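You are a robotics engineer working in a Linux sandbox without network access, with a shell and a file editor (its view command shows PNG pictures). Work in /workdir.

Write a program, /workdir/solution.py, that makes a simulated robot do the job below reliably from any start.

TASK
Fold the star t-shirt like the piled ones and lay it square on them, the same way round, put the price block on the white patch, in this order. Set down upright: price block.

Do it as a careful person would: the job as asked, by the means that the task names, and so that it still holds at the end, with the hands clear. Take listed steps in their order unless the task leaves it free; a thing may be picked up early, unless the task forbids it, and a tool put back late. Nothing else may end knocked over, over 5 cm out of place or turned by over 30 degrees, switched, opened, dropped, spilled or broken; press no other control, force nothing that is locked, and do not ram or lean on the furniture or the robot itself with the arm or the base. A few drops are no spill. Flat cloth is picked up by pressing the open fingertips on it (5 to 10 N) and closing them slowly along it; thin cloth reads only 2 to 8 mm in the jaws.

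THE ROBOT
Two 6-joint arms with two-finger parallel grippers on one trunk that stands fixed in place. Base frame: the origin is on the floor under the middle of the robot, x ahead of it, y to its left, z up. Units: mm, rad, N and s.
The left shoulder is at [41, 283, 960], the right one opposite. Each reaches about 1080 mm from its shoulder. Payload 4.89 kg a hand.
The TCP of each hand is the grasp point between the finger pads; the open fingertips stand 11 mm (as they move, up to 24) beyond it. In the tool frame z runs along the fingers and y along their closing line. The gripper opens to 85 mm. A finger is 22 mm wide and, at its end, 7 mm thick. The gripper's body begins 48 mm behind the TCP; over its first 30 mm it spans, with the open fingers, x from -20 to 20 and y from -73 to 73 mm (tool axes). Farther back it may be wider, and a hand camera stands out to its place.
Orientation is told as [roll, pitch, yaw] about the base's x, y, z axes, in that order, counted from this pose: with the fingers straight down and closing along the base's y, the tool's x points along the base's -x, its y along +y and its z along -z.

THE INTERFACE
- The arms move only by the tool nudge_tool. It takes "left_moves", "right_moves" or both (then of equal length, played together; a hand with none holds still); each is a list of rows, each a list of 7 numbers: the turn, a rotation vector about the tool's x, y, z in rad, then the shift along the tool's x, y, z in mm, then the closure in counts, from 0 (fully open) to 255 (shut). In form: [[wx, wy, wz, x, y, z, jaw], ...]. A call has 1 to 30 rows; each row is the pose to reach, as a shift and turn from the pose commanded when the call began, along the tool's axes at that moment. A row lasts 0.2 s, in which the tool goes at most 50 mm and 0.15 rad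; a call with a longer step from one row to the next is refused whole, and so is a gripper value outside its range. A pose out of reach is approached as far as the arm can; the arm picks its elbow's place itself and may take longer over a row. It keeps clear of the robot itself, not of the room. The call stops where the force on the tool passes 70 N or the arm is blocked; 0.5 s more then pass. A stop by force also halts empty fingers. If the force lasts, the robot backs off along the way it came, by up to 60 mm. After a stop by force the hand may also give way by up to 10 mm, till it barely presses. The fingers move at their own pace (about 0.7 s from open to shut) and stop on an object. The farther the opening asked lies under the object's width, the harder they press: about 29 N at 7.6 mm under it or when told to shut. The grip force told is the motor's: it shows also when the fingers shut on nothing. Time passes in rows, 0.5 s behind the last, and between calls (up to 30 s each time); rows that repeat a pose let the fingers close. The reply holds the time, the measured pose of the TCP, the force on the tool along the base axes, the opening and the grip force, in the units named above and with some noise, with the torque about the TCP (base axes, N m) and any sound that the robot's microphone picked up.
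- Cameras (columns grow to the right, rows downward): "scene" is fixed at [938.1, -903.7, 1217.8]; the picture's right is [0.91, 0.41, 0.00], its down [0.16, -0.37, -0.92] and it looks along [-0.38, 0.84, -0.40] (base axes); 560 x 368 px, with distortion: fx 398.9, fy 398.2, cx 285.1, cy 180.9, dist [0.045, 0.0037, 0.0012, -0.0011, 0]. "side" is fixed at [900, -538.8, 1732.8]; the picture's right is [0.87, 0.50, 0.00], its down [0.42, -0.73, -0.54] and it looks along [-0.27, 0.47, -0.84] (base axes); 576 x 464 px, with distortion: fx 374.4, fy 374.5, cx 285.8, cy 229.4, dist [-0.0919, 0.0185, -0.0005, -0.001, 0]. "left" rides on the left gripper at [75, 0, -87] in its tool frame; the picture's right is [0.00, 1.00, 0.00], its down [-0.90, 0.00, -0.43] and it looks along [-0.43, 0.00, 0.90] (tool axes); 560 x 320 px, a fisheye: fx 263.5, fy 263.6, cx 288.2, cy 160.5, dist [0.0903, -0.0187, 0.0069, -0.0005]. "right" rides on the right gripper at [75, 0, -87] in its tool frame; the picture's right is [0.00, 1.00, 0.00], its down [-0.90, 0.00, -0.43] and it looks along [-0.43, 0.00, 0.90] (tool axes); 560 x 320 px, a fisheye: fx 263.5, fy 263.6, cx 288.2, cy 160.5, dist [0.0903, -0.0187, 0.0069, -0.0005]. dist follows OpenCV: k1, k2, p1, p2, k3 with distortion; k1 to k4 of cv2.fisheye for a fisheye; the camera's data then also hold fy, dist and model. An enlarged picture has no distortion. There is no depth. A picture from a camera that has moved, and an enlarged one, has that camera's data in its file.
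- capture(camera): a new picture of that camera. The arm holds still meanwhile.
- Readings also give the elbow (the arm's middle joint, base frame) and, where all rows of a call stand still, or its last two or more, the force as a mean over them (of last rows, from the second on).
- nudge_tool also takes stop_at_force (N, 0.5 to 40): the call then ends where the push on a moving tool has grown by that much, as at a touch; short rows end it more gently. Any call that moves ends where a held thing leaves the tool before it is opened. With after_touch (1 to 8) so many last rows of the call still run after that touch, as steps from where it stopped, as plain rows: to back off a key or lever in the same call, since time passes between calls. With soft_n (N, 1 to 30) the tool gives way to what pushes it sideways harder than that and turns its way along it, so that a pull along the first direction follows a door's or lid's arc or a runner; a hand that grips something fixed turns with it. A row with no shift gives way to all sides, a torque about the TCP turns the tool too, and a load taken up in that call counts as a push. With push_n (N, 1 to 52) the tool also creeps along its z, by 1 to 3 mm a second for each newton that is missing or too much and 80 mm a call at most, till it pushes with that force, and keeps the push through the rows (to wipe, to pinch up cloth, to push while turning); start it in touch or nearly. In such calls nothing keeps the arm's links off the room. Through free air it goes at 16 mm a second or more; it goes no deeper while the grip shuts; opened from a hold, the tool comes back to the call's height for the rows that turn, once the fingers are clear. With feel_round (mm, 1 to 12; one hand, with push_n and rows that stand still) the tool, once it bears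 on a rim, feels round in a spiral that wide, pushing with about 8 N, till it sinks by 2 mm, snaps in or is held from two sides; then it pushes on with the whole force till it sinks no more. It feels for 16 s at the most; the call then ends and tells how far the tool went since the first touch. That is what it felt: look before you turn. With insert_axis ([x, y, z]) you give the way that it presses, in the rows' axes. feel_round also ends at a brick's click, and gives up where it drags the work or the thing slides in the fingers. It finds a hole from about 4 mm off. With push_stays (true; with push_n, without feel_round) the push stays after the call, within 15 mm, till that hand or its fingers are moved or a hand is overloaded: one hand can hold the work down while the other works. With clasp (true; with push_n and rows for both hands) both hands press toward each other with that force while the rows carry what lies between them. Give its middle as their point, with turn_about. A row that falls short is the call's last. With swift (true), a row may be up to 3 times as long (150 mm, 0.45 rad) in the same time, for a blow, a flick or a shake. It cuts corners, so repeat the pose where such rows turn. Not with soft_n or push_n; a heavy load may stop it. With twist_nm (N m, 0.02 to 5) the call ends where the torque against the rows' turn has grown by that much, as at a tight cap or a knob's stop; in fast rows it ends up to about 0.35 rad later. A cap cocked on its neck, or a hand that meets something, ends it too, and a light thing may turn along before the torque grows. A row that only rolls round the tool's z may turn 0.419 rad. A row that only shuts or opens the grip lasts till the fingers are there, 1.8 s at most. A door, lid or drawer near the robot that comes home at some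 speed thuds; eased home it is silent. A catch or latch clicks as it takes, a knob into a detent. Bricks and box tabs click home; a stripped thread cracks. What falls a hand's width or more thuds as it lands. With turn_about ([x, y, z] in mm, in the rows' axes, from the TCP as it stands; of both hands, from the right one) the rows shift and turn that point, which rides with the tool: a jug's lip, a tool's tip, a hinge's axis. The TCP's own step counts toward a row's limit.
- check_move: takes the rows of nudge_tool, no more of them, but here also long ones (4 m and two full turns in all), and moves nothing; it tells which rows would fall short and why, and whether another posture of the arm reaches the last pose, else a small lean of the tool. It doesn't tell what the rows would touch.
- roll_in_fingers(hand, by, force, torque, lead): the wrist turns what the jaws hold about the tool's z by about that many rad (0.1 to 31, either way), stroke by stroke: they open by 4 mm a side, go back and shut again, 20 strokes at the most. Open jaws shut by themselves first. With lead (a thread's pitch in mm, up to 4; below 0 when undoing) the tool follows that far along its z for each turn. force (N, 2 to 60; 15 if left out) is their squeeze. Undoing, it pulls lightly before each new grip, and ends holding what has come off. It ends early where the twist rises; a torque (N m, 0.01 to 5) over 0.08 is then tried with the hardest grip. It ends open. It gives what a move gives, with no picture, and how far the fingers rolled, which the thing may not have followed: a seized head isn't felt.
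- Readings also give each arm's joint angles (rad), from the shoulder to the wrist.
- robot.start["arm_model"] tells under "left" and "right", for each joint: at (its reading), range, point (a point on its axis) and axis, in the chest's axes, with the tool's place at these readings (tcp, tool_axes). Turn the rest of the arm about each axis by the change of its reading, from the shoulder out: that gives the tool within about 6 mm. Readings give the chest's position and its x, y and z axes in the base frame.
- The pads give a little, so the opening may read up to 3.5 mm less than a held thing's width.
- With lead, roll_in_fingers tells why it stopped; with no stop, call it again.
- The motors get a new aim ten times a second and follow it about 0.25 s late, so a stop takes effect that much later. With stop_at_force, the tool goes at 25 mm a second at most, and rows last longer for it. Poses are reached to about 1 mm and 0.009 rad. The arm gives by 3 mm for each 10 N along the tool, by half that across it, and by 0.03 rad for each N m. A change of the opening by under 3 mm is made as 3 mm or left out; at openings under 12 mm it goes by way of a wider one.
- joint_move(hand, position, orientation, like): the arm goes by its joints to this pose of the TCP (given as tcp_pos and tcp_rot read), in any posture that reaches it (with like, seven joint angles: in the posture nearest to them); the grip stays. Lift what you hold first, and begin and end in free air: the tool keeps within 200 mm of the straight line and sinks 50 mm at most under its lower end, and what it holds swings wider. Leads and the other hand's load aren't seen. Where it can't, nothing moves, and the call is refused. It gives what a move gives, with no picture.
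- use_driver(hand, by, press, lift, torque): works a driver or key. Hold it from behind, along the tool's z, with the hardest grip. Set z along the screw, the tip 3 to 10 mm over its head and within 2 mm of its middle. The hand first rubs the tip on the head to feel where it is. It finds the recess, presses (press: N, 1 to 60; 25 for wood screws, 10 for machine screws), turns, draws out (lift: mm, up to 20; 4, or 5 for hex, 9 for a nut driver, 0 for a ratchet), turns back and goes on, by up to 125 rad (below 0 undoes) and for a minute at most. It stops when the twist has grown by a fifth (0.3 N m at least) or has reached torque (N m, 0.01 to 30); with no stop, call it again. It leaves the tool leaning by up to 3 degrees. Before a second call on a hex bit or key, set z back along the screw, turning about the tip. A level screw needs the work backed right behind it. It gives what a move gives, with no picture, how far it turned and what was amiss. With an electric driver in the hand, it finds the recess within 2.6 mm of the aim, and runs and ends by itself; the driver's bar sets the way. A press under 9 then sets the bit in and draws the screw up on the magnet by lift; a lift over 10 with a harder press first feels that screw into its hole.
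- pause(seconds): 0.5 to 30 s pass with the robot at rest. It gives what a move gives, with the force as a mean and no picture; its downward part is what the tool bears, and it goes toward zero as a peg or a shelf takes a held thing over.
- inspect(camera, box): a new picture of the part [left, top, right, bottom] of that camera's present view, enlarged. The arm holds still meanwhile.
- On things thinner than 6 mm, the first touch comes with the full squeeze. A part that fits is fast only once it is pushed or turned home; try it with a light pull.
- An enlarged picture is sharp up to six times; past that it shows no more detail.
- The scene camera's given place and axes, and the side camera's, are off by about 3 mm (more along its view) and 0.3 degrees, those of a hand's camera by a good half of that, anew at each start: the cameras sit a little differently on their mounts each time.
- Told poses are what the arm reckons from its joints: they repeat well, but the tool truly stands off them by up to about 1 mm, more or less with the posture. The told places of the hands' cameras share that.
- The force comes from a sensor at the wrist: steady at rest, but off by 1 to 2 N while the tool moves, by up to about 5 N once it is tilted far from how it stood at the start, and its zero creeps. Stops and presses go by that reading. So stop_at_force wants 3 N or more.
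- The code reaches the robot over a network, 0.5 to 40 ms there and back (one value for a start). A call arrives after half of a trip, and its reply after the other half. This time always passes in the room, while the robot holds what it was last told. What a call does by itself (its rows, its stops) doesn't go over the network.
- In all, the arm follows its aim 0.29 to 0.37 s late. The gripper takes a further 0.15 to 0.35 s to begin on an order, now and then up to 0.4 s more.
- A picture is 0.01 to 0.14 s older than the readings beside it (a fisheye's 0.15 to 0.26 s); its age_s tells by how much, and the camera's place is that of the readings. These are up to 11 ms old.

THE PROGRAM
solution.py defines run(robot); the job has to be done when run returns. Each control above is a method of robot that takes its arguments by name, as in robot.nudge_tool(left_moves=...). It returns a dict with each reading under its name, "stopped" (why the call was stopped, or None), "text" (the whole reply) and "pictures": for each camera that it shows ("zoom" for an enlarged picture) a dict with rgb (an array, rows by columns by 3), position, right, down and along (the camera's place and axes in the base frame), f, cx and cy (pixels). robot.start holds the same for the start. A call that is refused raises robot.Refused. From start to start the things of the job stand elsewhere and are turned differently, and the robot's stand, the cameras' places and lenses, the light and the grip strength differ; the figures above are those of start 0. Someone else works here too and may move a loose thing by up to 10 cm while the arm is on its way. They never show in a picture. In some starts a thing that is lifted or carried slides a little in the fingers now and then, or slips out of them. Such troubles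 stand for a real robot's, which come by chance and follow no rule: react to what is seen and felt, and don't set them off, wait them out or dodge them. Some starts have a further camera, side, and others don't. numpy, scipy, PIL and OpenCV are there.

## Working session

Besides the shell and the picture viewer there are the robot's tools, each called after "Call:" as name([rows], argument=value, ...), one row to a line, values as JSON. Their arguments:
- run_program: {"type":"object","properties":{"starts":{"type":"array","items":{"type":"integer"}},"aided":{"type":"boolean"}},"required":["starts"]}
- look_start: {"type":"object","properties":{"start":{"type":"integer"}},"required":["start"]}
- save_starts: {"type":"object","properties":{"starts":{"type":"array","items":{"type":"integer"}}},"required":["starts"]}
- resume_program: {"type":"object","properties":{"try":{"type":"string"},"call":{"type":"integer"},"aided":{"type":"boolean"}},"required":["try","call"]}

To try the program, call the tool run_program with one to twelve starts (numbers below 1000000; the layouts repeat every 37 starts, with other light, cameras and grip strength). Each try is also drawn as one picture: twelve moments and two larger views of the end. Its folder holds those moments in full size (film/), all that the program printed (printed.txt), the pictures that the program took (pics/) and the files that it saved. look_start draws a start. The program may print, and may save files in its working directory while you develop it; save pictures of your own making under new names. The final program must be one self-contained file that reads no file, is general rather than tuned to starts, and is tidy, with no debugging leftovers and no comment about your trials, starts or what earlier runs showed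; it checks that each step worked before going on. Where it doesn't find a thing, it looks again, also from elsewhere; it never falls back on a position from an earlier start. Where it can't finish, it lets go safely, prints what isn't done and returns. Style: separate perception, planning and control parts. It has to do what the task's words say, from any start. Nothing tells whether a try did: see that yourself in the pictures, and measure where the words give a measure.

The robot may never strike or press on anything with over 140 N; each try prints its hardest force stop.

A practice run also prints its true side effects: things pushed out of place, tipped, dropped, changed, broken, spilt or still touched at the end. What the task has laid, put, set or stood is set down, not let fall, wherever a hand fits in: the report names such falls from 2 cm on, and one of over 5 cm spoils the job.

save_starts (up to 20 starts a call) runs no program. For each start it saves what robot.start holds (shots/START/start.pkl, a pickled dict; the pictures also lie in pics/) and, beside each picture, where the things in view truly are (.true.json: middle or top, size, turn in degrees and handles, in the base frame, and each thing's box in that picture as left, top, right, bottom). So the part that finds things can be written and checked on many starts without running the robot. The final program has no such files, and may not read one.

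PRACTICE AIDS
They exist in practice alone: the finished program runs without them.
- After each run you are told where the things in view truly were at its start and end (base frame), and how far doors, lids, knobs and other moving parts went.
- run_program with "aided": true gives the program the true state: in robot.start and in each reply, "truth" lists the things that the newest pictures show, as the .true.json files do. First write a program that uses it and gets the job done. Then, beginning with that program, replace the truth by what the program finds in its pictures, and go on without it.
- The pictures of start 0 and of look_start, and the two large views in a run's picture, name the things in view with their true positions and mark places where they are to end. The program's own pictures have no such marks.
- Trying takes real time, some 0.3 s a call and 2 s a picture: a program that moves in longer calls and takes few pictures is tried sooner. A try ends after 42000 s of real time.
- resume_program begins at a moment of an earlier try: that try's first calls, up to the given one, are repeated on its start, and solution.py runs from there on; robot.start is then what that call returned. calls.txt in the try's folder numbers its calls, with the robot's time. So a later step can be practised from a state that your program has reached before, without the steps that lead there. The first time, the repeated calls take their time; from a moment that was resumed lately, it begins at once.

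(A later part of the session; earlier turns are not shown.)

```bash
cd /workdir/dev; cat p1_geom.py p2_cam.py p3_top.py
```

```text
import cv2
import numpy as np
from scipy import ndimage, optimize
from scipy.spatial.transform import Rotation

HANDS = ("left", "right")
OTHER = {"left": "right", "right": "left"}
UP = np.array([0.0, 0.0, 1.0])
FINGERS_DOWN = np.diag([-1.0, 1.0, -1.0])


class Trouble(Exception):
    """A step did not work out."""


# --------------------------------------------------------------------------
# Geometry
# --------------------------------------------------------------------------

def unit(v):
    v = np.asarray(v, float)
    return v / (np.linalg.norm(v) + 1e-12)


def dist(a, b):
    return float(np.linalg.norm(np.asarray(a, float) - np.asarray(b, float)))


def turn(vector):
    """Rotation matrix of a rotation vector."""
    return cv2.Rodrigues(np.asarray(vector, float))[0]


def rotvec(matrix):
    return Rotation.from_matrix(matrix).as_rotvec()


def wrap(angle, period=2 * np.pi):
    return (angle + period / 2) % period - period / 2


def bearing(v):
    return float(np.arctan2(v[1], v[0]))


def heading(angle):
    return np.array([np.cos(angle), np.sin(angle), 0.0])


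def at_height(p, z):
    return np.array([p[0], p[1], z], float)


def tool_frame(direction, tilt, spin=0.0):
    """Fingers leaning by tilt towards the bearing direction, spun about their own axis.

    Without spin the jaws close level, across that bearing."""
    return turn(UP * direction) @ turn([0, -tilt, 0]) @ FINGERS_DOWN @ turn(UP * spin)


class Frame:
    """A level frame: u runs along its bearing, v to the left of that."""

    def __init__(self, origin, angle):
        self.origin, self.angle = at_height(origin, 0.0), float(angle)
        self.u, self.v = heading(angle), heading(angle + np.pi / 2)

    def point(self, u, v, z=0.0):
        return self.origin + u * self.u + v * self.v + z * UP

    def local(self, p):
        d = np.asarray(p, float)[..., :2] - self.origin[:2]
        return np.stack([d @ self.u[:2], d @ self.v[:2]], -1)


class Kinematics:
    """One arm's joints, to tell beforehand whether a pose can be reached."""

    JOINTS = [0, 1, 3, 4, 5, 6]

    def __init__(self, model, chest):
        self.rest = np.array(model["at"])[self.JOINTS]
        self.limits = np.array(model["range"])[self.JOINTS] + [0.08, -0.08]
        self.limits[2, 0] = 0.25
        self.points = np.array(model["point"])[self.JOINTS] + chest
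        self.axes = np.array([unit(a) for a in model["axis"]])[self.JOINTS]
        self.tcp = np.array(model["tcp"]) + chest
        self.tool = Rotation.from_matrix(np.array(model["tool_axes"]).T).as_matrix()
        self.base = self.points[0]

    def forward(self, q):
        rot, shift, points, axes = np.eye(3), np.zeros(3), [], []
        for point, axis, angle in zip(self.points, self.axes, q - self.rest):
            points.append(rot @ point + shift)
            axes.append(rot @ axis)
            step = turn(axis * angle)
            shift = rot @ (point - step @ point) + shift
            rot = rot @ step
        return rot @ self.tcp + shift, rot @ self.tool, np.array(points), np.array(axes)

    def solve(self, p, rot):
        """Joint angles for a pose, or None."""
        q = self.rest.copy()
        for _ in range(40):
            now, now_rot, points, axes = self.forward(q)
            error = np.r_[(p - now) / 300, cv2.Rodrigues(rot @ now_rot.T)[0].ravel()]
            if np.abs(error).max() < 2e-3:
                return q
            jac = np.vstack([np.cross(axes, now - points).T / 300, axes.T])
            step = jac.T @ np.linalg.solve(jac @ jac.T + 1e-3 * np.eye(6), error)
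            q = np.clip(q + step * min(1, 0.5 / np.abs(step).max()), *self.limits.T)
        return None

    def outward(self, p):
        """Bearing from the arm's base to a point."""
        return bearing(np.asarray(p) - self.base)

    def radius(self, p):
        return dist(p[:2], self.base[:2])


def project(pic, points):
    """Pixels (column, row) of points of the base frame; far outside for points behind."""
    d = np.asarray(points, float) - pic["position"]
    x, y, z = d @ pic["right"], d @ pic["down"], d @ pic["along"]
    k = pic.get("dist")
    if pic.get("model") == "fisheye":
        r = np.hypot(x, y) + 1e-9
        t = np.minimum(np.arctan2(r, z), 1.5)
        scale = t * (1 + t**2 * (k[0] + t**2 * (k[1] + t**2 * (k[2] + t**2 * k[3])))) / r
        x, y = x * scale, y * scale
    else:
        x, y = x / np.maximum(z, 1e-3), y / np.maximum(z, 1e-3)
        if k is not None:
            r2 = np.minimum(x * x + y * y, 1.5)
            scale = 1 + r2 * (k[0] + r2 * (k[1] + r2 * k[4]))
            x, y = (x * scale + 2 * k[2] * x * y + k[3] * (r2 + 2 * x * x),
                    y * scale + 2 * k[3] * x * y + k[2] * (r2 + 2 * y * y))
    pixels = np.stack([pic["cx"] + pic["f"] * x, pic["cy"] + pic.get("fy", pic["f"]) * y], -1)
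    return np.clip(pixels, -1e4, 1e4)


def rays(pic, pixels):
    """Unit directions in the base frame through pixels."""
    pixels = np.asarray(pixels, float).reshape(-1, 1, 2)
    lens = np.array([[pic["f"], 0, pic["cx"]], [0, pic.get("fy", pic["f"]), pic["cy"]], [0, 0, 1]])
    if pic.get("model") == "fisheye":
        flat = cv2.fisheye.undistortPoints(pixels, lens, np.asarray(pic["dist"], float))
    else:
        flat = cv2.undistortPoints(pixels, lens, np.asarray(pic.get("dist", np.zeros(5)), float))
    d = flat[:, 0, :1] * pic["right"] + flat[:, 0, 1:] * pic["down"] + pic["along"]
    return d / np.linalg.norm(d, axis=1, keepdims=True)


def on_level(pic, pixels, z):
    """Where the rays through pixels meet the height z."""
    d = rays(pic, pixels)
    return pic["position"] + d * ((z - pic["position"][2]) / np.minimum(d[:, 2], -1e-6))[:, None]


# One half of the flat shirt's outline, from the middle of the neck round to the middle of the hem,
# as (towards the collar, across), counted from midway between the collar's tips.
HALF_OUTLINE = [(-13, 0), (-10, 28), (0, 54), (-15, 73), (-25, 100), (-51, 155), (-68, 185), (-113, 253),
                (-198, 201), (-187, 163), (-440, 159), (-440, 0)]
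NECK, COLLAR_TIP, SHOULDER, SLEEVE_TIP, ARMPIT, HEM_CORNER, HEM = 0, 2, 4, 7, 9, 10, 11
OUTLINE_STEP = 3.0


def resample(line, step=OUTLINE_STEP):
    """Evenly spaced points along a line of complex points."""
    run = np.r_[0, np.cumsum(np.abs(np.diff(line)))]
    at = np.arange(0, run[-1], step)
    return np.interp(at, run, line.real) + 1j * np.interp(at, run, line.imag)


def outline(first, last):
    """A stretch of the shirt's outline between two corners; those on its right side count below zero."""
    half = np.array([complex(*p) for p in HALF_OUTLINE])
    return resample(np.r_[half[:0:-1].conj(), half][HEM + first:HEM + last + 1])


def blueness(rgb):
    rgb = cv2.GaussianBlur(rgb.astype(np.float32), (0, 0), 1.0)
    return (rgb[..., 2] - rgb[..., 0]) / (rgb[..., 2] + rgb[..., 0] + 20)


class TopView:
    """A picture redrawn to scale on a level; rows run along a frame's u, columns along its v."""

    def __init__(self, pic, frame, u_range, v_range, z, step=1.5):
        self.frame, self.z, self.step = frame, z, step
        self.u, self.v = np.meshgrid(np.arange(*u_range, step), np.arange(*v_range, step), indexing="ij")
        pixels = project(pic, frame.point(self.u[..., None], self.v[..., None], z)).astype(np.float32)
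        self.rgb = cv2.remap(pic["rgb"], pixels[..., 0], pixels[..., 1], cv2.INTER_LINEAR)
        self.seen = ((pixels >= 0) & (pixels <= np.array(pic["rgb"].shape[1::-1]) - 1)).all(-1)

    def sample(self, image, points):
        """An image's values at complex points (u + iv)."""
        cells = [(points.real - self.u[0, 0]) / self.step, (points.imag - self.v[0, 0]) / self.step]
        return ndimage.map_coordinates(image, cells, order=1, mode="nearest")


class Silhouette:
    """The largest patch of a mask in a top view."""

    def __init__(self, view, mask):
        labels, count = ndimage.label(ndimage.binary_opening(mask, iterations=2))
        if not count:
            raise Trouble("the shirt is not in view")
        self.view = view
        self.mask = ndimage.binary_fill_holes(labels == np.bincount(labels.ravel())[1:].argmax() + 1)
        self.area = self.mask.sum() * view.step**2
        inner, outer = (ndimage.distance_transform_edt(m) for m in (self.mask, ~self.mask))
        self.depth = ndimage.gaussian_filter(inner - outer, 0.8) * view.step
        cells = max(cv2.findContours(self.mask.astype(np.uint8), cv2.RETR_EXTERNAL, cv2.CHAIN_APPROX_NONE)[0], key=len)
        rim = (view.u + 1j * view.v)[cells[:, 0, 1], cells[:, 0, 0]]
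        rim = ndimage.gaussian_filter1d(rim, 1.5, mode="wrap")
        self.rim = resample(rim if np.sum((rim.conj() * np.roll(rim, -1)).imag) > 0 else rim[::-1])

    def fit(self, shape, about=0.0, within=np.pi):
        """The frame in which a stretch of outline lies best on the rim, and the share of it that does.

        The frame's bearing is sought within that much of the bearing about."""
        middle = shape.mean()
        stretches = self.rim[(np.arange(len(self.rim))[:, None] + np.arange(len(shape))) % len(self.rim)]
        centres = stretches.mean(1)
        angles = np.angle(stretches @ (shape - middle).conj())

        def gaps(x):
            return self.view.sample(self.depth, x[0] + 1j * x[1] + np.exp(1j * x[2]) * (shape - middle))

        guesses = np.stack([centres.real, centres.imag, angles])
        cost = np.minimum(np.abs(gaps(guesses[..., None])), 15).mean(1)
        cost += 15 * (np.abs(wrap(angles + self.view.frame.angle - about)) > within)
        lows = np.flatnonzero(cost == ndimage.minimum_filter1d(cost, 9, mode="wrap"))
        fits = [optimize.least_squares(gaps, guesses[:, i], loss="cauchy", f_scale=2.5, x_scale=[1, 1, 0.01])
                for i in lows[np.argsort(cost[lows])[:5]]]
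        u, v, angle = (best := min(fits, key=lambda f: f.cost)).x
        origin = u + 1j * v - np.exp(1j * angle) * middle
        frame = self.view.frame
        return Frame(frame.point(origin.real, origin.imag), frame.angle + angle), np.mean(np.abs(best.fun) < 5)

    def rim_in(self, frame):
        return frame.local(self.view.frame.point(self.rim.real[:, None], self.rim.imag[:, None]))
```

```bash
cd /workdir/dev; cat p4_rig.py d_dev.py h.py h2.py
```

```text
# --------------------------------------------------------------------------
# Control
# --------------------------------------------------------------------------

JAW_WIDTH = 85.0
CAMERA_IN_TOOL = np.array([75.0, 0.0, -87.0])
CAMERA_SLANT = 0.445
PAD_HALF_WIDTH = 11.0


def tip_reach(gap):
    """How far the fingertips stand beyond the TCP at an opening."""
    return 11.0 + 13.0 * (1 - (gap / JAW_WIDTH) ** 1.7)


class Rig:
    """The two arms and the cameras. A waypoint is (place, orientation, opening); None keeps it."""

    def __init__(self, robot):
        self.robot, self.state = robot, robot.start
        chest = np.array(robot.start["chest position"], float)
        self.arm = {h: Kinematics(ARM_MODEL(robot)[h], chest) for h in HANDS}
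        self.aim = {h: self.measured(h) for h in HANDS}
        self.opening = {h: self.gap(h) if self.gap(h) > 12 else 0.0 for h in HANDS}

    def measured(self, hand):
        rot = Rotation.from_euler("xyz", self.state[hand + "_tcp_rot"]).as_matrix()
        return np.array(self.state[hand + "_tcp_pos"], float), rot @ FINGERS_DOWN

    def place(self, hand):
        return self.aim[hand][0].copy()

    def gap(self, hand):
        return self.state[hand + "_finger_gap"]

    def force(self, hand):
        return np.array(self.state[hand + "_wrist_force"], float)

    def holds(self, hand):
        return self.opening[hand] < 12 and self.gap(hand) > 0.8

    def reaches(self, hand, p, rot):
        return self.arm[hand].solve(np.asarray(p, float), rot) is not None

    def _note(self, reply):
        if "left_tcp_pos" in reply:
            self.state = reply
        return reply

    def _rows(self, hand, path):
        origin, axes = self.aim[hand]
        return [[*map(float, rotvec(axes.T @ rot)), *map(float, axes.T @ (p - origin)),
                 int(np.clip(round(255 * (1 - gap / JAW_WIDTH)), 0, 255))] for p, rot, gap in path]

    def play(self, paths, **options):
        """Runs one pose a row for each hand. Returns whether a stop ended it."""
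        feeling = "stop_at_force" in options or "push_n" in options
        for first in range(0, len(next(iter(paths.values()))), 30):
            parts = {h: path[first:first + 30] for h, path in paths.items()}
            moves = {h + "_moves": self._rows(h, part) for h, part in parts.items()}
            stopped = self._note(self.robot.nudge_tool(**moves, **options))["stopped"]
            TRACE(self, parts, options)
            short = False
            for hand, part in parts.items():
                p, rot, self.opening[hand] = part[-1]
                off = dist(self.measured(hand)[0], p) > 12
                self.aim[hand] = self.measured(hand) if stopped or feeling or off else (p, rot)
                short |= off
            if stopped and "stop_at_force" in options:
                return True
            if stopped or (short and not feeling):
                raise Trouble(f"a move ended early: {stopped or 'the pose is out of reach'}")
        return False

    def route(self, goals, speed=240.0, rest=0):
        """Rows through the waypoints of one or both hands, which pass them together."""
        now = {h: (*self.aim[h], self.opening[h]) for h in goals}
        paths = {h: [] for h in goals}
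        for k in range(max(map(len, goals.values()))):
            ahead = {}
            for hand, way in goals.items():
                goal = (*way[min(k, len(way) - 1)], None, None)
                ahead[hand] = tuple(old if new is None else new for old, new in zip(now[hand], goal))
            spins = {h: rotvec(now[h][1].T @ ahead[h][1]) for h in goals}
            count = int(np.ceil(max(max(dist(now[h][0], ahead[h][0]) / (0.2 * speed),
                                        np.linalg.norm(spins[h]) / 0.145, 1) for h in goals)))
            for hand in goals:
                (p, rot, gap), (q, _, new_gap) = now[hand], ahead[hand]
                for s in np.arange(1, count + 1) / count:
                    paths[hand].append((p + s * (np.asarray(q, float) - p), rot @ turn(s * spins[hand]),
                                        gap + s * (new_gap - gap)))
                now[hand] = paths[hand][-1]
        return {h: path + path[-1:] * rest for h, path in paths.items()}

    def move(self, goals, speed=240.0, rest=0, **options):
        return self.play(self.route(goals, speed, rest), **options)

    def capture(self, camera):
        return self._note(self.robot.capture(camera=camera))["pictures"][camera]

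    def enlarge(self, camera, view, points, margin=10):
        """An enlarged picture of the part of a camera's view that holds these points."""
        pixels = project(view, points)
        size = np.array(view["rgb"].shape[1::-1])
        low = np.clip(pixels.min(0) - margin, 0, size - 30)
        high = np.clip(pixels.max(0) + margin, low + 30, size)
        reply = self.robot.inspect(camera=camera, box=[int(x) for x in (*low, *high)])
        return self._note(reply)["pictures"]["zoom"]


import time, pickle, os, traceback
_log=open('log.txt','w',buffering=1); _T0=time.time(); _N=[0]
def print(*a): _log.write(' '.join(str(np.round(x,1).tolist() if isinstance(x,np.ndarray) else round(x,2) if isinstance(x,float) else x) for x in a)+'\n')
def ARM_MODEL(robot):
    if 'arm_model' in robot.start: return robot.start['arm_model']
    return pickle.load(open('/workdir/shots/0/start.pkl','rb'))['arm_model']
def TRACE(rig,parts,opt):
    s=rig.state
    print(f"   t={s['t']} r={time.time()-_T0:.0f} n={len(next(iter(parts.values())))}",*[f"{h[0]}:{np.round(s[h+'_tcp_pos']).astype(int).tolist()} F{s[h+'_wrist_force']} gap {s[h+'_finger_gap']}/{s[h+'_gripper_force']}" for h in parts],(s['stopped'] or '')[:120])
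def SAVE(tag,**kw):
    os.makedirs('d',exist_ok=True); _N[0]+=1
    def pack(x):
        if isinstance(x,dict): return {k:(cv2.imencode('.png',v)[1].tobytes() if k=='rgb' else pack(v)) for k,v in x.items()}
        if isinstance(x,(list,tuple)): return [pack(v) for v in x]
        if isinstance(x,Frame): return {'origin':x.origin,'angle':x.angle}
        return x
    pickle.dump(pack(kw),open(f'd/{_N[0]:02d}_{tag}.pkl','wb'))
def TEE(rig,cams=('scene','side','left','right')):
    for c in cams:
        rig.capture(c)
        for t in rig.state.get('truth') or []:
            if 'star' in t['name']:
                print('   truth',np.array(t['own_corners']).astype(int).tolist(),t['neck'],t['lies_open']); return t
def START():
    return int(os.getcwd().split('start')[-1].split('_')[0])
def TRUE0():
    import json,glob
    th={}
    for f in glob.glob(f'/workdir/shots/{START()%37}/pics/*.true.json'):
        for t in json.load(open(f))['things']: th[t['name']]=t
    return th
def TRUEALL():
    import json,glob
    return [t for f in glob.glob(f'/workdir/shots/{START()%37}/pics/*.true.json') for t in json.load(open(f))['things']]


Z=740.0
SIDE={'left':1,'right':-1}
def lean(rig,h,tip,R0,gap=None,least=0.0):
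    """waypoint with the fingertips at tip; leans outward as far as the reach needs"""
    tip=np.array(tip,float); d=heading(rig.arm[h].outward(tip)); g=rig.opening[h] if gap is None else gap
    for t in np.arange(least,1.45,0.05):
        R=turn(np.cross(d,UP)*t)@R0; p=tip-R[:,2]*tip_reach(g)
        if rig.reaches(h,p+6*d,R): return (p,R,gap)
    raise Trouble(f'unreachable {h} {tip.round()}')
def can(rig,h,tip,R0):
    try: lean(rig,h,tip,R0,0); return True
    except Trouble: return False
def tip(rig,h): return rig.place(h)+rig.aim[h][1][:,2]*tip_reach(rig.opening[h])
def look_pose(rig,h,target,rng,elev=1.45,direction=None):
    d=rig.arm[h].outward(target) if direction is None else direction
    for e in np.arange(elev,0.3,-0.08) if elev>0.3 else [elev]:
        R=tool_frame(d,np.pi/2-e-CAMERA_SLANT)
        cam=target-rng*(heading(d)*np.cos(e)-UP*np.sin(e))
        p=cam-R@CAMERA_IN_TOOL
        if rig.reaches(h,p,R): return (p,R,JAW_WIDTH)
    raise Trouble('no view')
def view_pose(rig,h,pts,d):
    pts=np.array(pts); c=pts.mean(0)
    for e in np.arange(1.5,0.5,-0.08):
        for rng in np.arange(300,700,20):
            cam=c-rng*(heading(d)*np.cos(e)-UP*np.sin(e)); r=pts-cam
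            a=np.arctan2(r@heading(d),-r[:,2])
            if np.ptp(a)<0.68: break
        R=tool_frame(d,a.max()-0.10-CAMERA_SLANT); p=cam-R@CAMERA_IN_TOOL
        if rig.reaches(h,p+8*UP,R): return (p,R,JAW_WIDTH)
    raise Trouble('no view')
def top_view(rig,h,T,ur,vr,tag,others={},z=Z):
    pts=[T.point(a,b,z) for a in ur for b in vr]
    rig.move({h:[view_pose(rig,h,pts,T.angle)],**others},rest=1)
    pic=rig.capture(h); t=[x for x in rig.state['truth'] if 'star' in x['name']]
    zm=rig.enlarge(h,pic,pts,25)
    t=t[0] if t else TEE(rig)
    print(tag,np.round(T.local(np.array(t['own_corners']+[t['neck']]))).astype(int).tolist(),np.array(t['own_corners'])[:,2]-Z,t['lies_open'],'top',t['top_z']-Z)
    SAVE(tag,pics=[pic,zm],truth=t,T=T); return t
def snap(rig,tag,pts):
    v=rig.capture('scene'); SAVE(tag,pics=[v,rig.enlarge('scene',v,pts)])
def grip_frame(rig,h,q,out,T,near=None):
    """level closing line along out, tilted about it as the reach needs"""
    near=rig.arm[h].outward(q) if near is None else near
    d=near+wrap(bearing(out)+np.pi/2-near,np.pi)
    for t in np.arange(0,0.95,0.05):
        R=tool_frame(d,t)
        if all(rig.reaches(h,at_height(q,Z+z)-R[:,2]*22+6*heading(d),R) for z in(0,60)): return R,d,t
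    raise Trouble('no pinch frame')
def hang_spot(rig,T):
    p=T.point(110,300)
    while rig.arm['right'].radius(p)>950: p=p+10*unit(T.point(0,-150)-p)
    return p
VIEW={'left':(-0.5,0.45),'right':(0.5,-0.45)}
def regrasp(rig,hold,spot,length):
    free=OTHER[hold]; top=rig.place(hold); low=at_height(spot,top[2]-length)
    d=rig.arm[free].outward(spot); pics=[]; ts=[]
    for a in VIEW[free]:
        rig.move({free:[look_pose(rig,free,low+UP*40,300,0.0,d+a)]})
        pics.append(rig.capture(free)); ts.append(TEE(rig,(free,'scene','side')))
    t=ts[-1]; oc=np.array(t['own_corners']); i=int(oc[:,2].argmin()); g=oc[i]+14*UP; print('target',i,dist(top,oc[i]))
    R=tool_frame(d,1.3); SAVE('hang',pics=pics,truth=ts,top=top,free=free,target=i)
    rig.move({free:[(g-R[:,2]*120,R,70),(g-R[:,2]*4,R),(g-R[:,2]*5,R,0)]},rest=4)
    if not rig.holds(free): raise Trouble('missed')
    return i
def line(rig,T,u,v,z,w,least=0.0):
    return {h:lean(rig,h,T.point(u,v+s*w/2,z),tool_frame(T.angle,0),least=least) for h,s in SIDE.items()}
def way(*ls): return {h:[l[h] for l in ls] for h in HANDS}
def umax(rig,T,v,w,z,u=420):
    while not all(can(rig,h,T.point(u,v+s*w/2,z),tool_frame(T.angle,0)) for h,s in SIDE.items()): u-=10
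    return u
def run(robot):
    try: work(Rig(robot))
    except Exception: print(traceback.format_exc()[-700:])
def setup(rig):
    th=TRUE0(); pa=th['white patch']; return th,Frame(pa['top'],0)
def release(rig,hs,gap=30,up=90,shift={}):
    rig.move({h:[(rig.place(h)+UP*0.5,None,gap),(rig.place(h),),(rig.place(h)+UP*0.5,),(rig.place(h)+shift.get(h,0),),
                 lean(rig,h,tip(rig,h)+UP*up+shift.get(h,0)-heading(rig.arm[h].outward(rig.place(h)))*20,tool_frame(bearing(np.cross(rig.aim[h][1][:,1],UP)),0),gap)] for h in hs})
def park(rig,T,h):
    return [lean(rig,h,T.point(-60,-20 if h=='right' else 640,Z+230),tool_frame(T.angle,0),85)]
def edge_u(rig,T,V):
    import json
    return json.load(open('/workdir/dev/edges.json'))[str(START()%37)]
def ridge(rig,spots,z=Z+2,push=7):
    """spots: hand -> (point, span, R); the fingers close on the point from both sides"""
    def tcp(s,gap,lift=0):
        q,g,R=s
        return at_height(q,z+lift)-R[:,2]*tip_reach(gap)+UP*PAD_HALF_WIDTH*abs(R[2,0])*0.8
    rig.move({h:[(tcp(s,s[1],70),s[2],s[1])] for h,s in spots.items()})
    rig.move({h:[(tcp(s,s[1],12),),(tcp(s,s[1],0),)] for h,s in spots.items()})
    fr=[1,1,0.8,0.6,0.42,0,0,0,0]
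    rig.play({h:[(rig.place(h)+tcp(s,s[1]*f)-tcp(s,s[1]),s[2],s[1]*f) for f in fr] for h,s in spots.items()},push_n=push)
    for h in spots:
        if not rig.holds(h): raise Trouble('empty '+h)
def pair(rig,F,u,v,z,w,R0,least=0.0):
    return {h:lean(rig,h,F.point(u,v+s*w/2,z),R0[h],least=least) for h,s in SIDE.items()}
def far(rig,F,v,w,z,R0,u):
    while not all(can(rig,h,F.point(u,v+s*w/2,z),R0[h]) for h,s in SIDE.items()): u-=10
    return u
def shirt_view(rig,h,T,ur,vr,tag,others={},z=Z):
    pts=[T.point(a,b,z) for a in ur for b in vr]
    rig.move({h:[view_pose(rig,h,pts,T.angle)],**others},rest=1)
    pic=rig.capture(h); t=[x for x in rig.state['truth'] if 'star' in x['name']]
    zm=rig.enlarge(h,pic,pts,25)
    t=t[0] if t else TEE(rig)
    print(tag,np.round(T.local(np.array(t['own_corners']+[t['neck']]))).astype(int).tolist(),np.array(t['own_corners'])[:,2]-Z,t['lies_open'],'top',t['top_z']-Z)
    SAVE(tag,pics=[pic,zm],truth=t,T=T)
    v=TopView(zm,T,(ur[0]-25,ur[1]+25),(vr[0]-15,vr[1]+25),z+5)
    return Silhouette(v,blueness(v.rgb)>0.15),t
def regrasp(rig,hold,spot,length):
    free=OTHER[hold]; top=rig.place(hold); low=at_height(spot,top[2]-length)
    d=rig.arm[free].outward(spot)
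    for attempt in range(3):
        pics=[]; ts=[]
        for a in VIEW[free]:
            rig.move({free:[look_pose(rig,free,low+UP*40,300,0.0,d+a)]})
            pics.append(rig.capture(free)); ts.append(TEE(rig,(free,'scene','side')))
        i=int(np.array(ts[-1]['own_corners'])[:,2].argmin())
        while dist(ts[-1]['own_corners'][i],ts[-2]['own_corners'][i])>10 and len(ts)<6:
            rig.robot.pause(seconds=0.6); pics.append(rig.capture(free)); ts.append(TEE(rig,(free,'scene','side')))
        g=np.array(ts[-1]['own_corners'][i])+14*UP; print('target',i,dist(top,g))
        R=tool_frame(d,1.3); SAVE('hang',pics=pics,truth=ts,top=top,free=free,target=i)
        rig.move({free:[(g-R[:,2]*120,R,70),(g-R[:,2]*4,R),(g-R[:,2]*5,R,0)]},rest=4)
        if rig.holds(free): return i
        rig.move({free:[(g-R[:,2]*6,R,70),(g-R[:,2]*120,)]})
    raise Trouble('missed')
def to_diag(rig,th,T):
    tub=th['white tub']; c=np.array(tub['centre']); a=T.angle+wrap(np.radians(tub['yaw']+90)-T.angle,np.pi); U=Frame(c,a)
    heap=U.local(th['blue star t-shirt']['centre'])
    g=U.point(0,-133,Z+72); U2=Frame(T.point(max(130,min(200,T.local(c)[0])),785),T.angle); g2=U2.point(0,-133,Z+72)
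    tl=grip_frame(rig,'left',g,U.v,T)[2]+0.1; R=tool_frame(a,tl); R2=tool_frame(T.angle,tl)
    spot=hang_spot(rig,T); D=tool_frame(T.angle,0)
    rig.move({'left':[(g+UP*110,R,30),(g,R),(g-UP,R,0)],'right':[lean(rig,'right',[480,-250,1080],D,85,0.9)]},rest=3)
    rig.move({'left':[(g+UP*2,),(g2+UP*2,R2),(g2,),(g2-UP,None,30),(g2,),(g2+UP*110,)]},speed=200)
    p=U2.point(*heap); R=grip_frame(rig,'left',p,T.v,T)[0]
    rig.move({'left':[(at_height(p,Z+165),R,52),(at_height(p,Z+58),),(at_height(p,Z+57),None,0)]},rest=4)
    def rad(h,p): return tool_frame(rig.arm[h].outward(p),0)
    rig.move({'left':[lean(rig,'left',at_height(p,Z+340),rad('left',p),least=0.5),lean(rig,'left',at_height(spot,Z+455),rad('left',spot),least=0.9)]})
    regrasp(rig,'left',spot,280)
    L=dist(rig.place('left'),rig.place('right'))*0.8; u,v=T.local(spot)
    rig.move(way(line(rig,T,u,v,Z+420,L,0.9)))
    rig.move({'left':[(rig.place('left')+UP,None,85)]},rest=2)
    rig.move({'left':[(rig.place('left')-heading(rig.arm['left'].outward(spot))*220+T.v*40,)],'right':[lean(rig,'right',at_height(spot,Z+580),rad('right',spot),least=1.2)]})
    regrasp(rig,'right',spot,450)
    return u
```

```bash
cd /workdir/dev; cat a6.py; cat e5.py; cat build.sh
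```

```text
def tighten(rig,most,force=3.5):
    e=unit(tip(rig,'left')-tip(rig,'right')); w=dist(tip(rig,'left'),tip(rig,'right')); f0=rig.force('left')
    st=rig.move({'left':[(rig.place('left')+e*(most-w),)]},speed=25,stop_at_force=force)
    W=dist(tip(rig,'left'),tip(rig,'right')); print('tight',st,w,W,(rig.force('left')-f0)@e); return W
def back_off(rig,gap=22,back=35,up=100):
    p={h:rig.aim[h] for h in HANDS}
    rig.move({h:[(q+UP*0.5,None,gap),(q,),(q+UP*0.5,),(q-R[:,2]*back,),lean(rig,h,q-R[:,2]*(back-24)+UP*up,R,gap)] for h,(q,R) in p.items()},speed=150)
def edge_pinch(rig,spots,z,push=7):
    """spots: hand -> (anchor, out, span, R); the inner finger stays at the anchor"""
    def tcp(s,gap,lift=0):
        q,out,g,R=s
        return at_height(q+out*gap/2,z+lift)-R[:,2]*tip_reach(gap)+UP*PAD_HALF_WIDTH*abs(R[2,0])*0.8
    rig.move({h:[(tcp(s,s[2],70),s[3],s[2])] for h,s in spots.items()})
    rig.move({h:[(tcp(s,s[2],14),),(tcp(s,s[2],0),)] for h,s in spots.items()})
    fr=[1,1,1,0.8,0.6,0.42,0.28,0,0,0,0]
    rig.play({h:[(rig.place(h)+tcp(s,s[2]*f)-tcp(s,s[2]),s[3],s[2]*f) for f in fr] for h,s in spots.items()},push_n=push)
    for h in spots:
        if not rig.holds(h): raise Trouble('empty '+h)
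def strip_frame(sil,T,about):
    (c,size,ang)=cv2.minAreaRect(np.c_[sil.rim.real,sil.rim.imag].astype(np.float32))
    S=Frame(T.point(*c),about+wrap(np.radians(ang)+T.angle-about,np.pi/2))
    S=Frame(S.point(sil.rim_in(S)[:,0].max(),0),S.angle); r=sil.rim_in(S)
    def edges(a): b=r[abs(r[:,0]-a)<10,1]; return np.array([b.min(),b.max()])
    return S,r,edges
def regrasp(rig,hold,spot,length):
    free=OTHER[hold]; top=rig.place(hold); low=at_height(spot,top[2]-length)
    d=rig.arm[free].outward(spot)
    for attempt in range(3):
        pics=[]; ts=[]
        for a in VIEW[free]:
            rig.move({free:[look_pose(rig,free,low+UP*40,300,0.0,d+a)]})
            pics.append(rig.capture(free)); ts.append(TEE(rig,(free,'scene','side')))
        i=int(np.array(ts[-1]['own_corners'])[:,2].argmin())
        while dist(ts[-1]['own_corners'][i],ts[-2]['own_corners'][i])>10 and len(ts)<6:
            rig.robot.pause(seconds=0.6); pics.append(rig.capture(free)); ts.append(TEE(rig,(free,'scene','side')))
        g=np.array(ts[-1]['own_corners'][i])+14*UP; print('target',i,dist(top,g))
        R=tool_frame(d,1.3); SAVE('hang',pics=pics,truth=ts,top=top,free=free,target=i)
        rig.move({free:[(g-R[:,2]*110-UP*45,R,80),(g+R[:,2]*2-UP*28,R),(g+R[:,2]*2,R),(g-R[:,2]*3,R,0)]},rest=4)
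        if rig.holds(free): return i
        rig.move({free:[(g-R[:,2]*6,R,70),(g-R[:,2]*120,)]})
    raise Trouble('missed')
def shirt_view(rig,h,T,ur,vr,tag,others={},z=Z):
    pts=[T.point(a,b,z) for a in ur for b in vr]
    try: rig.move({h:[view_pose(rig,h,pts,T.angle)],**others},rest=1)
    except Trouble as e: print('VIEW SHORT',e)
    pic=rig.capture(h); t=[x for x in rig.state['truth'] if 'star' in x['name']]
    zm=rig.enlarge(h,pic,pts,25)
    t=t[0] if t else TEE(rig)
    print(tag,np.round(T.local(np.array(t['own_corners']+[t['neck']]))).astype(int).tolist(),np.array(t['own_corners'])[:,2]-Z,t['lies_open'],'top',t['top_z']-Z)
    SAVE(tag,pics=[pic,zm],truth=t,T=T)
    v=TopView(zm,T,(ur[0]-25,ur[1]+25),(vr[0]-15,vr[1]+25),z+5)
    return Silhouette(v,blueness(v.rgb)>0.15),t
def pile_frame(T):
    pile=max((x for x in TRUEALL() if x['name'].startswith('folded')),key=lambda x:x['centre'][2])
    return Frame(pile['centre'],T.angle+wrap(np.radians(pile['yaw']+90)-T.angle,np.pi))
def finish(rig,T,P,top):
    sil,t=shirt_view(rig,'right',P,(-140,140),(-120,120),'piled',z=top+10,others={'left':park(rig,T,'left')}); print('piled',P.local(np.array(t['corners'])),[(x['centre'],x['yaw']) for x in rig.state['truth'] if 'folded' in x['name']],P.origin)
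    snap(rig,'end',[P.point(a,b,Z+c) for a in(-130,130) for b in(-110,110) for c in(0,80)])
def tilts(rig,T,qs,out,far_hand):
    near=OTHER[far_hand]; tl=grip_frame(rig,far_hand,qs[far_hand],out,T,near=T.angle)[2]
    extra=0.35 if dist(*qs.values())<220 else 0
    return {far_hand:tl,near:max(tl+extra if extra else 0,grip_frame(rig,near,qs[near],out,T,near=T.angle)[2])}
def plan_half(rig,T,S,E,pts):
    q=S.point(-66,-145); print('shoulder',T.local(q),E)
    d=T.angle+wrap(S.angle+np.pi-T.angle)
    ridge(rig,{'right':(q,30,tool_frame(d,0))})
    W=dist(tip(rig,'left'),tip(rig,'right'))-4; print('W',W); V=395
    D={'left':tool_frame(T.angle,0),'right':tool_frame(T.angle+np.pi/2,0)}
    um=far(rig,T,V,380,Z+380,D,E+380); print('um',um)
    F=Frame((tip(rig,'left')+tip(rig,'right'))/2,bearing(tip(rig,'left')-tip(rig,'right'))-np.pi/2)
    rig.move(way(pair(rig,F,0,0,Z+150,W,{'left':D['left'],'right':tool_frame(d,0)},0.2),pair(rig,T,um-60,V,Z+400,W,D,0.5),pair(rig,T,um,V,Z+400,368,D,0.6)),rest=3); W=368; snap(rig,'hangC',pts)
    rig.move(way(pair(rig,T,um,V,Z+370,W,D,0.6),pair(rig,T,E+90,V,Z+70,W,D,0.4),pair(rig,T,E+8,V,Z+22,W,D,0.2)),speed=200)
    release(rig,HANDS,45)
    sil,t=shirt_view(rig,'left',T,(-60,340),(130,610),'C',others={'right':park(rig,T,'right')})
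    S,q=sil.fit(outline(-COLLAR_TIP,HEM),T.angle-np.pi/2,0.5)
    print('fit',q,T.local(S.origin),np.degrees(S.angle-T.angle),S.local(np.array(t['own_corners']+[t['neck']])))
    r=sil.rim_in(S); mid=-222; b=r[abs(r[:,0]-mid)<10,1]; lo,hi=b.min(),min(b.max(),165); print('mid edges',lo,hi)
    lo+=16
    while T.local(S.point(mid,lo))[0]<E+16: lo+=3
    qs={'left':S.point(mid,hi-18),'right':S.point(mid,lo)}; d=S.angle+np.pi/2; off=(hi-18+lo)/2
    tilt=tilts(rig,T,qs,S.u,'left'); g=32; print('tilt',tilt)
    ridge(rig,{h:(qs[h],g,tool_frame(d,tilt[h])) for h in HANDS},z=Z+3)
    W=dist(*qs.values()); m=(qs['left']+qs['right'])/2; a0=S.angle
    def held(F,u,z,s=1,w=W+6): return pair(rig,F,u,0,z,w,{h:tool_frame(F.angle+np.pi/2,tilt[h]*(1-s)) for h in HANDS})
    rows=[held(Frame(m,a0),0,Z+z,0) for z in(60,250)]; VC=305 if VAR['side']>0 else 330; sd=VAR['side']; G=Frame(T.point(0,VC+off),T.angle)
    D={h:tool_frame(T.angle+np.pi/2,0) for h in HANDS}; uh=far(rig,G,0,W,Z+250,D,E+290)
    for s in np.arange(1,7)/6: rows.append(held(Frame(m+s*(G.point(uh,0)-m),a0+s*wrap(G.angle-a0)),0,Z+255,s))
    rig.move(way(*rows),speed=200,rest=3); TEE(rig); snap(rig,'hangH',pts)
    rig.move(way(held(G,uh-15,Z+215),held(G,E+115,Z+60),pair(rig,G,E+30,0,Z+20,W+6,D,0.3)),speed=170)
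    back_off(rig)
    sil,t=shirt_view(rig,'left',T,(-50,230),(110,570),'half',others={'right':park(rig,T,'right')})
    r=sil.rim_in(T); e=r[(r[:,0]<r[:,0].min()+25)&(abs(r[:,1]-VC)<110)]; sl,ic=np.polyfit(e[:,1]-VC,e[:,0],1)
    S=Frame(T.point(ic,VC),T.angle-np.arctan(sl)); r=sil.rim_in(S); b=r[abs(r[:,0]-22)<6,1]; nk=S.local(np.array(t['neck']))
    Lp=r[abs(r[:,1]-nk[1])<70,0].max(); print('half',np.degrees(S.angle-T.angle),'sides',b.min(),b.max(),'len',Lp,'truth',S.local(np.array(t['own_corners']+[t['neck']])))
    c=(b.max()-160+nk[1])/2
    qs={'left':S.point(20,c+95*sd),'right':S.point(Lp-46,c+95*sd)}; d=S.angle; dd={'left':0,'right':0.3*(sd>0)}
    tr=grip_frame(rig,'right',qs['right'],heading(d+dd['right']+np.pi/2),T,near=T.angle)[2]; tilt={'right':tr,'left':min(0.85,tr+0.35)}; print('tilt',tilt); g=34
    rig.move({'left':[lean(rig,'left',at_height(qs['left']+T.v*80,Z+160),tool_frame(d,tilt['left']),g)]})
    ridge(rig,{h:(qs[h],g,tool_frame(d+dd[h],tilt[h])) for h in HANDS},z=Z+5)
    P=pile_frame(T); top=788; W=dist(*qs.values())+5; un=-Lp/2+20-2.5
    def at(F,u,v,z,s=1,roll=0.0,dz=0):
        return {h:lean(rig,h,F.point(u+W*(h=='right'),v*sd,z+dz*(h=='left')),turn(-F.u*roll*sd*(sd>0 or h=='right'))@tool_frame(F.angle+dd[h]*(1-s),tilt[h]*(1-s)+0.3*s*(h=='left'))) for h in HANDS}
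    H=top+365; F0=Frame(qs['left'],S.angle)
    rig.move(way(at(F0,-2,0,Z+60,0),at(F0,0,-90,Z+220,0),at(F0,20,-120,H,0.5),at(P,un,75,H)),speed=200,rest=5); TEE(rig)
    pts=[P.point(a,b,Z+c) for a in(-130,130) for b in(-130,130) for c in(0,430)]; snap(rig,'over',pts)
    pts=[P.point(a,b,Z+c) for a in(-130,130) for b in(-130,130) for c in(0,260)]; h=VAR['rev']
    rig.move(way(at(P,un,75,top+335),at(P,un,-98,top+h)),speed=150,rest=1); TEE(rig); snap(rig,'rev',pts)
    rig.move(way(at(P,un,-70,top+h-7),at(P,un,60,top+40,roll=0.2),at(P,un,85,top+24,roll=0.3)),speed=150); TEE(rig); snap(rig,'laid',pts)
    back_off(rig)
    finish(rig,T,P,top)
def plan_roll(rig,T,S,E,pts):
    q=S.point(-38,-95); print('shoulder',T.local(q),E)
    d=T.angle+wrap(S.angle+np.pi-T.angle)
    ridge(rig,{'right':(q,30,tool_frame(d,0))})
    W=dist(tip(rig,'left'),tip(rig,'right'))-4; print('W',W); V=190+385/2
    D={'left':tool_frame(T.angle,0),'right':tool_frame(T.angle+np.pi/2,0)}
    um=far(rig,T,V,410,Z+300,D,E+350); print('um',um)
    F=Frame((tip(rig,'left')+tip(rig,'right'))/2,bearing(tip(rig,'left')-tip(rig,'right'))-np.pi/2)
    rig.move(way(pair(rig,F,0,0,Z+150,W,{'left':D['left'],'right':tool_frame(d,0)},0.2),pair(rig,T,um-60,V,Z+360,W,D,0.5),pair(rig,T,um,V,Z+350,402,D,0.6)),rest=3); W=402
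    rig.move(way(pair(rig,T,um,V,Z+310,W,D,0.6),pair(rig,T,E+95,V,Z+70,W,D,0.4),pair(rig,T,E+10,V,Z+22,W,D,0.2)),speed=200)
    release(rig,['left'],45)
    sil,t=shirt_view(rig,'left',T,(-60,330),(150,620),'C')
    S,q=sil.fit(outline(ARMPIT,HEM),T.angle-np.pi/2,0.5); S2,q2=sil.fit(outline(-COLLAR_TIP,HEM))
    print('fit',q,q2,T.local(S.origin),T.local(S2.origin),np.degrees(S.angle-T.angle),S.local(np.array(t['own_corners']+[t['neck']])),'R',S.local(tip(rig,'right')))
    r=sil.rim_in(S); r=r[(abs(r[:,1]+93)<10)&(r[:,0]<-330)]; a=r[:,0].min()+2 if len(r) else -440
    q=S.point(a+14,-93); print('hem',a,T.local(q))
    ridge(rig,{'left':(q,30,tool_frame(T.angle+wrap(S.angle+np.pi-T.angle),0))})
    W=dist(tip(rig,'left'),tip(rig,'right'))-3; print('W',W); V=385
    D={'left':tool_frame(T.angle+np.pi/2,0),'right':tool_frame(T.angle+np.pi/2,0)}
    ur=min(175,far(rig,T,V,390,Z+178,D,230)-VAR['skew']); u0=ur-170; print('ur',ur)
    def at(u,z,w,skew=0,least=0.0,zl=None): return {h:lean(rig,h,T.point(u+skew*(h=='right'),V+s*w/2,Z+(zl if zl and h=='left' else z)),D[h],least=least) for h,s in SIDE.items()}
    sk=VAR['skew']
    rig.move(way(pair(rig,T,20,385,Z+120,W,D),at(u0+20,345,W,sk),at(u0,345,404,sk)),rest=3); W=404
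    rig.move(way(at(u0,335,W,sk),at(ur,172,W,sk,zl=VAR['zl'])),speed=150,rest=1)
    ue=ur-195
    rig.move(way(at(ur-25,165,W,sk*0.6,zl=VAR['zl']-10),at(ue+25,28,W,0,0.3),at(ue,14,W,0,0.4)),speed=150)
    back_off(rig)
    sil,t=shirt_view(rig,'left',T,(-50,220),(135,590),'strip',others={'right':park(rig,T,'right')})
    S,r,edges=strip_frame(sil,T,T.angle-np.pi/2)
    print('strip size',np.ptp(r[:,0]),'ang',np.degrees(S.angle-T.angle),'edges',[edges(a).round().tolist() for a in(-45,-130,-222,-320,-405)],'truth',S.local(np.array(t['own_corners']+[t['neck']])),'ue',ue)
    mid=-226; lo,hi=edges(mid); qs={'left':S.point(mid,hi-16),'right':S.point(mid,lo+16)}; d=S.angle+np.pi/2
    tilt=tilts(rig,T,qs,S.u,'left'); g=36
    rig.move({'left':[lean(rig,'left',at_height(qs['left']+T.v*60,Z+160),tool_frame(d,tilt['left']),g)]})
    ridge(rig,{h:(qs[h],g,tool_frame(d,tilt[h])) for h in HANDS},z=Z+6)
    def along(a,z): return {h:lean(rig,h,qs[h]+S.u*a+UP*(Z+z),tool_frame(d,tilt[h])) for h in HANDS}
    end=T.local(qs['left'])[1]-560; h=VAR['h']
    rig.move(way(along(0,90),along(75,150),along(50,h),along(0,h)),speed=150); TEE(rig); snap(rig,'up',pts)
    rig.move(way(along(-40,h-30),along(end+30,50),along(end,20)),speed=150)
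    back_off(rig,24,30)
    sil,t=shirt_view(rig,'left',T,(-50,200),(300,600),'packet',others={'right':park(rig,T,'right')})
    S,r,edges=strip_frame(sil,T,T.angle-np.pi/2); Lp=np.ptp(r[:,0])
    print('packet size',Lp,'ang',np.degrees(S.angle-T.angle),'edges',[edges(a).round().tolist() for a in(-45,-120,-200)],'truth',S.local(np.array(t['own_corners']+[t['neck']])))
    lo,hi=edges(-120); d=S.angle+np.pi/2; a=-62; g=46
    qs={'left':S.point(a,hi-24),'right':S.point(a,lo+24)}; tilt=tilts(rig,T,qs,S.u,'left')
    rig.move({'left':[lean(rig,'left',at_height(qs['left']+T.v*60,Z+160),tool_frame(d,tilt['left']),g)]})
    edge_pinch(rig,{h:(qs[h],S.u,g,tool_frame(d,tilt[h])) for h in HANDS},Z+7)
    W=dist(*qs.values())+5; m=(qs['left']+qs['right'])/2; free=Lp+a; P=pile_frame(T); top=788
    def held(F,u,z,least=0.0,s=1): return pair(rig,F,u,0,z,W,{h:tool_frame(F.angle+np.pi/2,tilt[h]*(1-s)+0.15*s*(h=='right')) for h in HANDS},least)
    a0=S.angle; rows=[held(Frame(m,a0),u,Z+z,s=0) for u,z in((-10,50),(-70,170),(-80,free+80))]; m=Frame(m,a0).point(-80,0)
    for s in np.arange(1,7)/6: rows.append(held(Frame(m+s*(P.point(-115,0)-m),a0+s*wrap(P.angle-a0)),0,top+free+35,s=s))
    rig.move(way(*rows),speed=200,rest=3); TEE(rig)
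    pts=[P.point(a,b,Z+c) for a in(-160,130) for b in(-130,130) for c in(0,330)]; snap(rig,'over',pts)
    n=-Lp/2+free
    rig.move(way(held(P,-115,top+free-3),held(P,-115+free*0.7,top+free*0.68),held(P,n-10,top+50),held(P,n,top+28)),speed=150); TEE(rig); snap(rig,'rev',pts)
    back_off(rig,26,45)
    finish(rig,T,P,top)
def work(rig):
    th,T=setup(rig); global VAR,EDGE
    k=START()//37
    VAR=dict(side=(1,-1,0)[k%3],plan=('half','half','roll')[k%3],skew=20,zl=150,rev=(145,170)[k//3%2],h=(180,205)[k//3%2]); print(VAR)
    E=EDGE=edge_u(rig,T,320)
    u=to_diag(rig,th,T); W=440
    pts=[T.point(a,b,Z+c) for a in(-60,300) for b in(130,660) for c in(0,380)]
    for ue,phi in sorted(((a,b) for a in range(E+310,150,-10) for b in np.arange(0,0.4,0.05)),key=lambda x:-x[0]+100*x[1]):
        F=Frame(T.point(ue,375),T.angle-phi); D={h:tool_frame(F.angle,0) for h in HANDS}
        if all(rig.arm[h].radius(F.point(0,s*W/2))<1065 and can(rig,h,F.point(0,s*W/2,Z+25),D[h]) for h,s in SIDE.items()): break
    for attempt in range(3):
        rig.move(way(line(rig,T,u,355,Z+390,400,0.8),pair(rig,F,-335,0,Z+355,420,D,0.4)),rest=1); W=450
        rig.move(way(pair(rig,F,-325,0,Z+290,W,D,0.3),pair(rig,F,-85,0,Z+70,W,D,0.2),pair(rig,F,0,0,Z+25,W,D,0.2)),speed=200)
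        release(rig,['right'],45)
        sil,t=shirt_view(rig,'right',T,(-70,270),(140,580),'diag')
        S,q=sil.fit(outline(-ARMPIT,SHOULDER)); print('fit',q,sil.fit(outline(-SHOULDER,ARMPIT))[1],T.local(S.origin),np.degrees(S.angle-T.angle),S.local(np.array(t['own_corners']+[t['neck']])))
        if q>0.8: break
        spot=hang_spot(rig,T); rad=tool_frame(rig.arm['left'].outward(spot),0)
        rig.move({'right':park(rig,T,'right')})
        rig.move({'left':[lean(rig,'left',tip(rig,'left')+UP*250-T.u*40,rad,least=0.6),lean(rig,'left',at_height(spot,Z+580),rad,least=1.2)]})
        regrasp(rig,'left',spot,450)
    {'half':plan_half,'roll':plan_roll}[VAR['plan']](rig,T,S,E,pts)
def work(rig):
    rng=np.random.default_rng(START()); out=[]
    base=[((700,-150,1050),(860,-150,1050)),((600,230,900),(600,70,900)),((880,420,800),(650,200,900))][START()%3]
    def frames(i):
        if i is None: return {'left':turn([-0.6,-0.5,0])@tool_frame(0.7,0),'right':turn([0.3,-0.3,0])@tool_frame(0.7,0)}
    R=frames(None)
    rig.move({h:[(np.array(p,float)+[0,SIDE[h]*100,100],R[h],0),(np.array(p,float),)] for h,p in zip(HANDS,base)})
    for i in range(260):
        goal={}
        for h,p in zip(HANDS,base):
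            v=np.array([rng.uniform(-0.7,0.3)*SIDE[h],rng.uniform(-1.0,0),0]); q=np.array(p)+rng.uniform(-45,45,3)*[1,1,0.3]*(2.5 if START()%3==2 else 1)
            goal[h]=(q,turn(v)@tool_frame(rng.choice([0,np.pi/2]),0),0)
        if not all(rig.reaches(h,*goal[h][:2]) for h in HANDS): continue
        paths=rig.route({h:[goal[h]] for h in HANDS})
        rep=rig.robot.check_move(**{h+'_moves':rig._rows(h,paths[h]) for h in HANDS})
        out.append((paths,{k:v for k,v in rep.items() if k!='pictures'}))
        if len(out)<8: print(rep['text'])
    SAVE('check',out=out,start={k:v for k,v in rig.robot.start.items() if k!='pictures'})
#!/bin/bash
cd /workdir/dev; cat "$@" > ../solution.py; python3 -m py_compile ../solution.py && echo built
```

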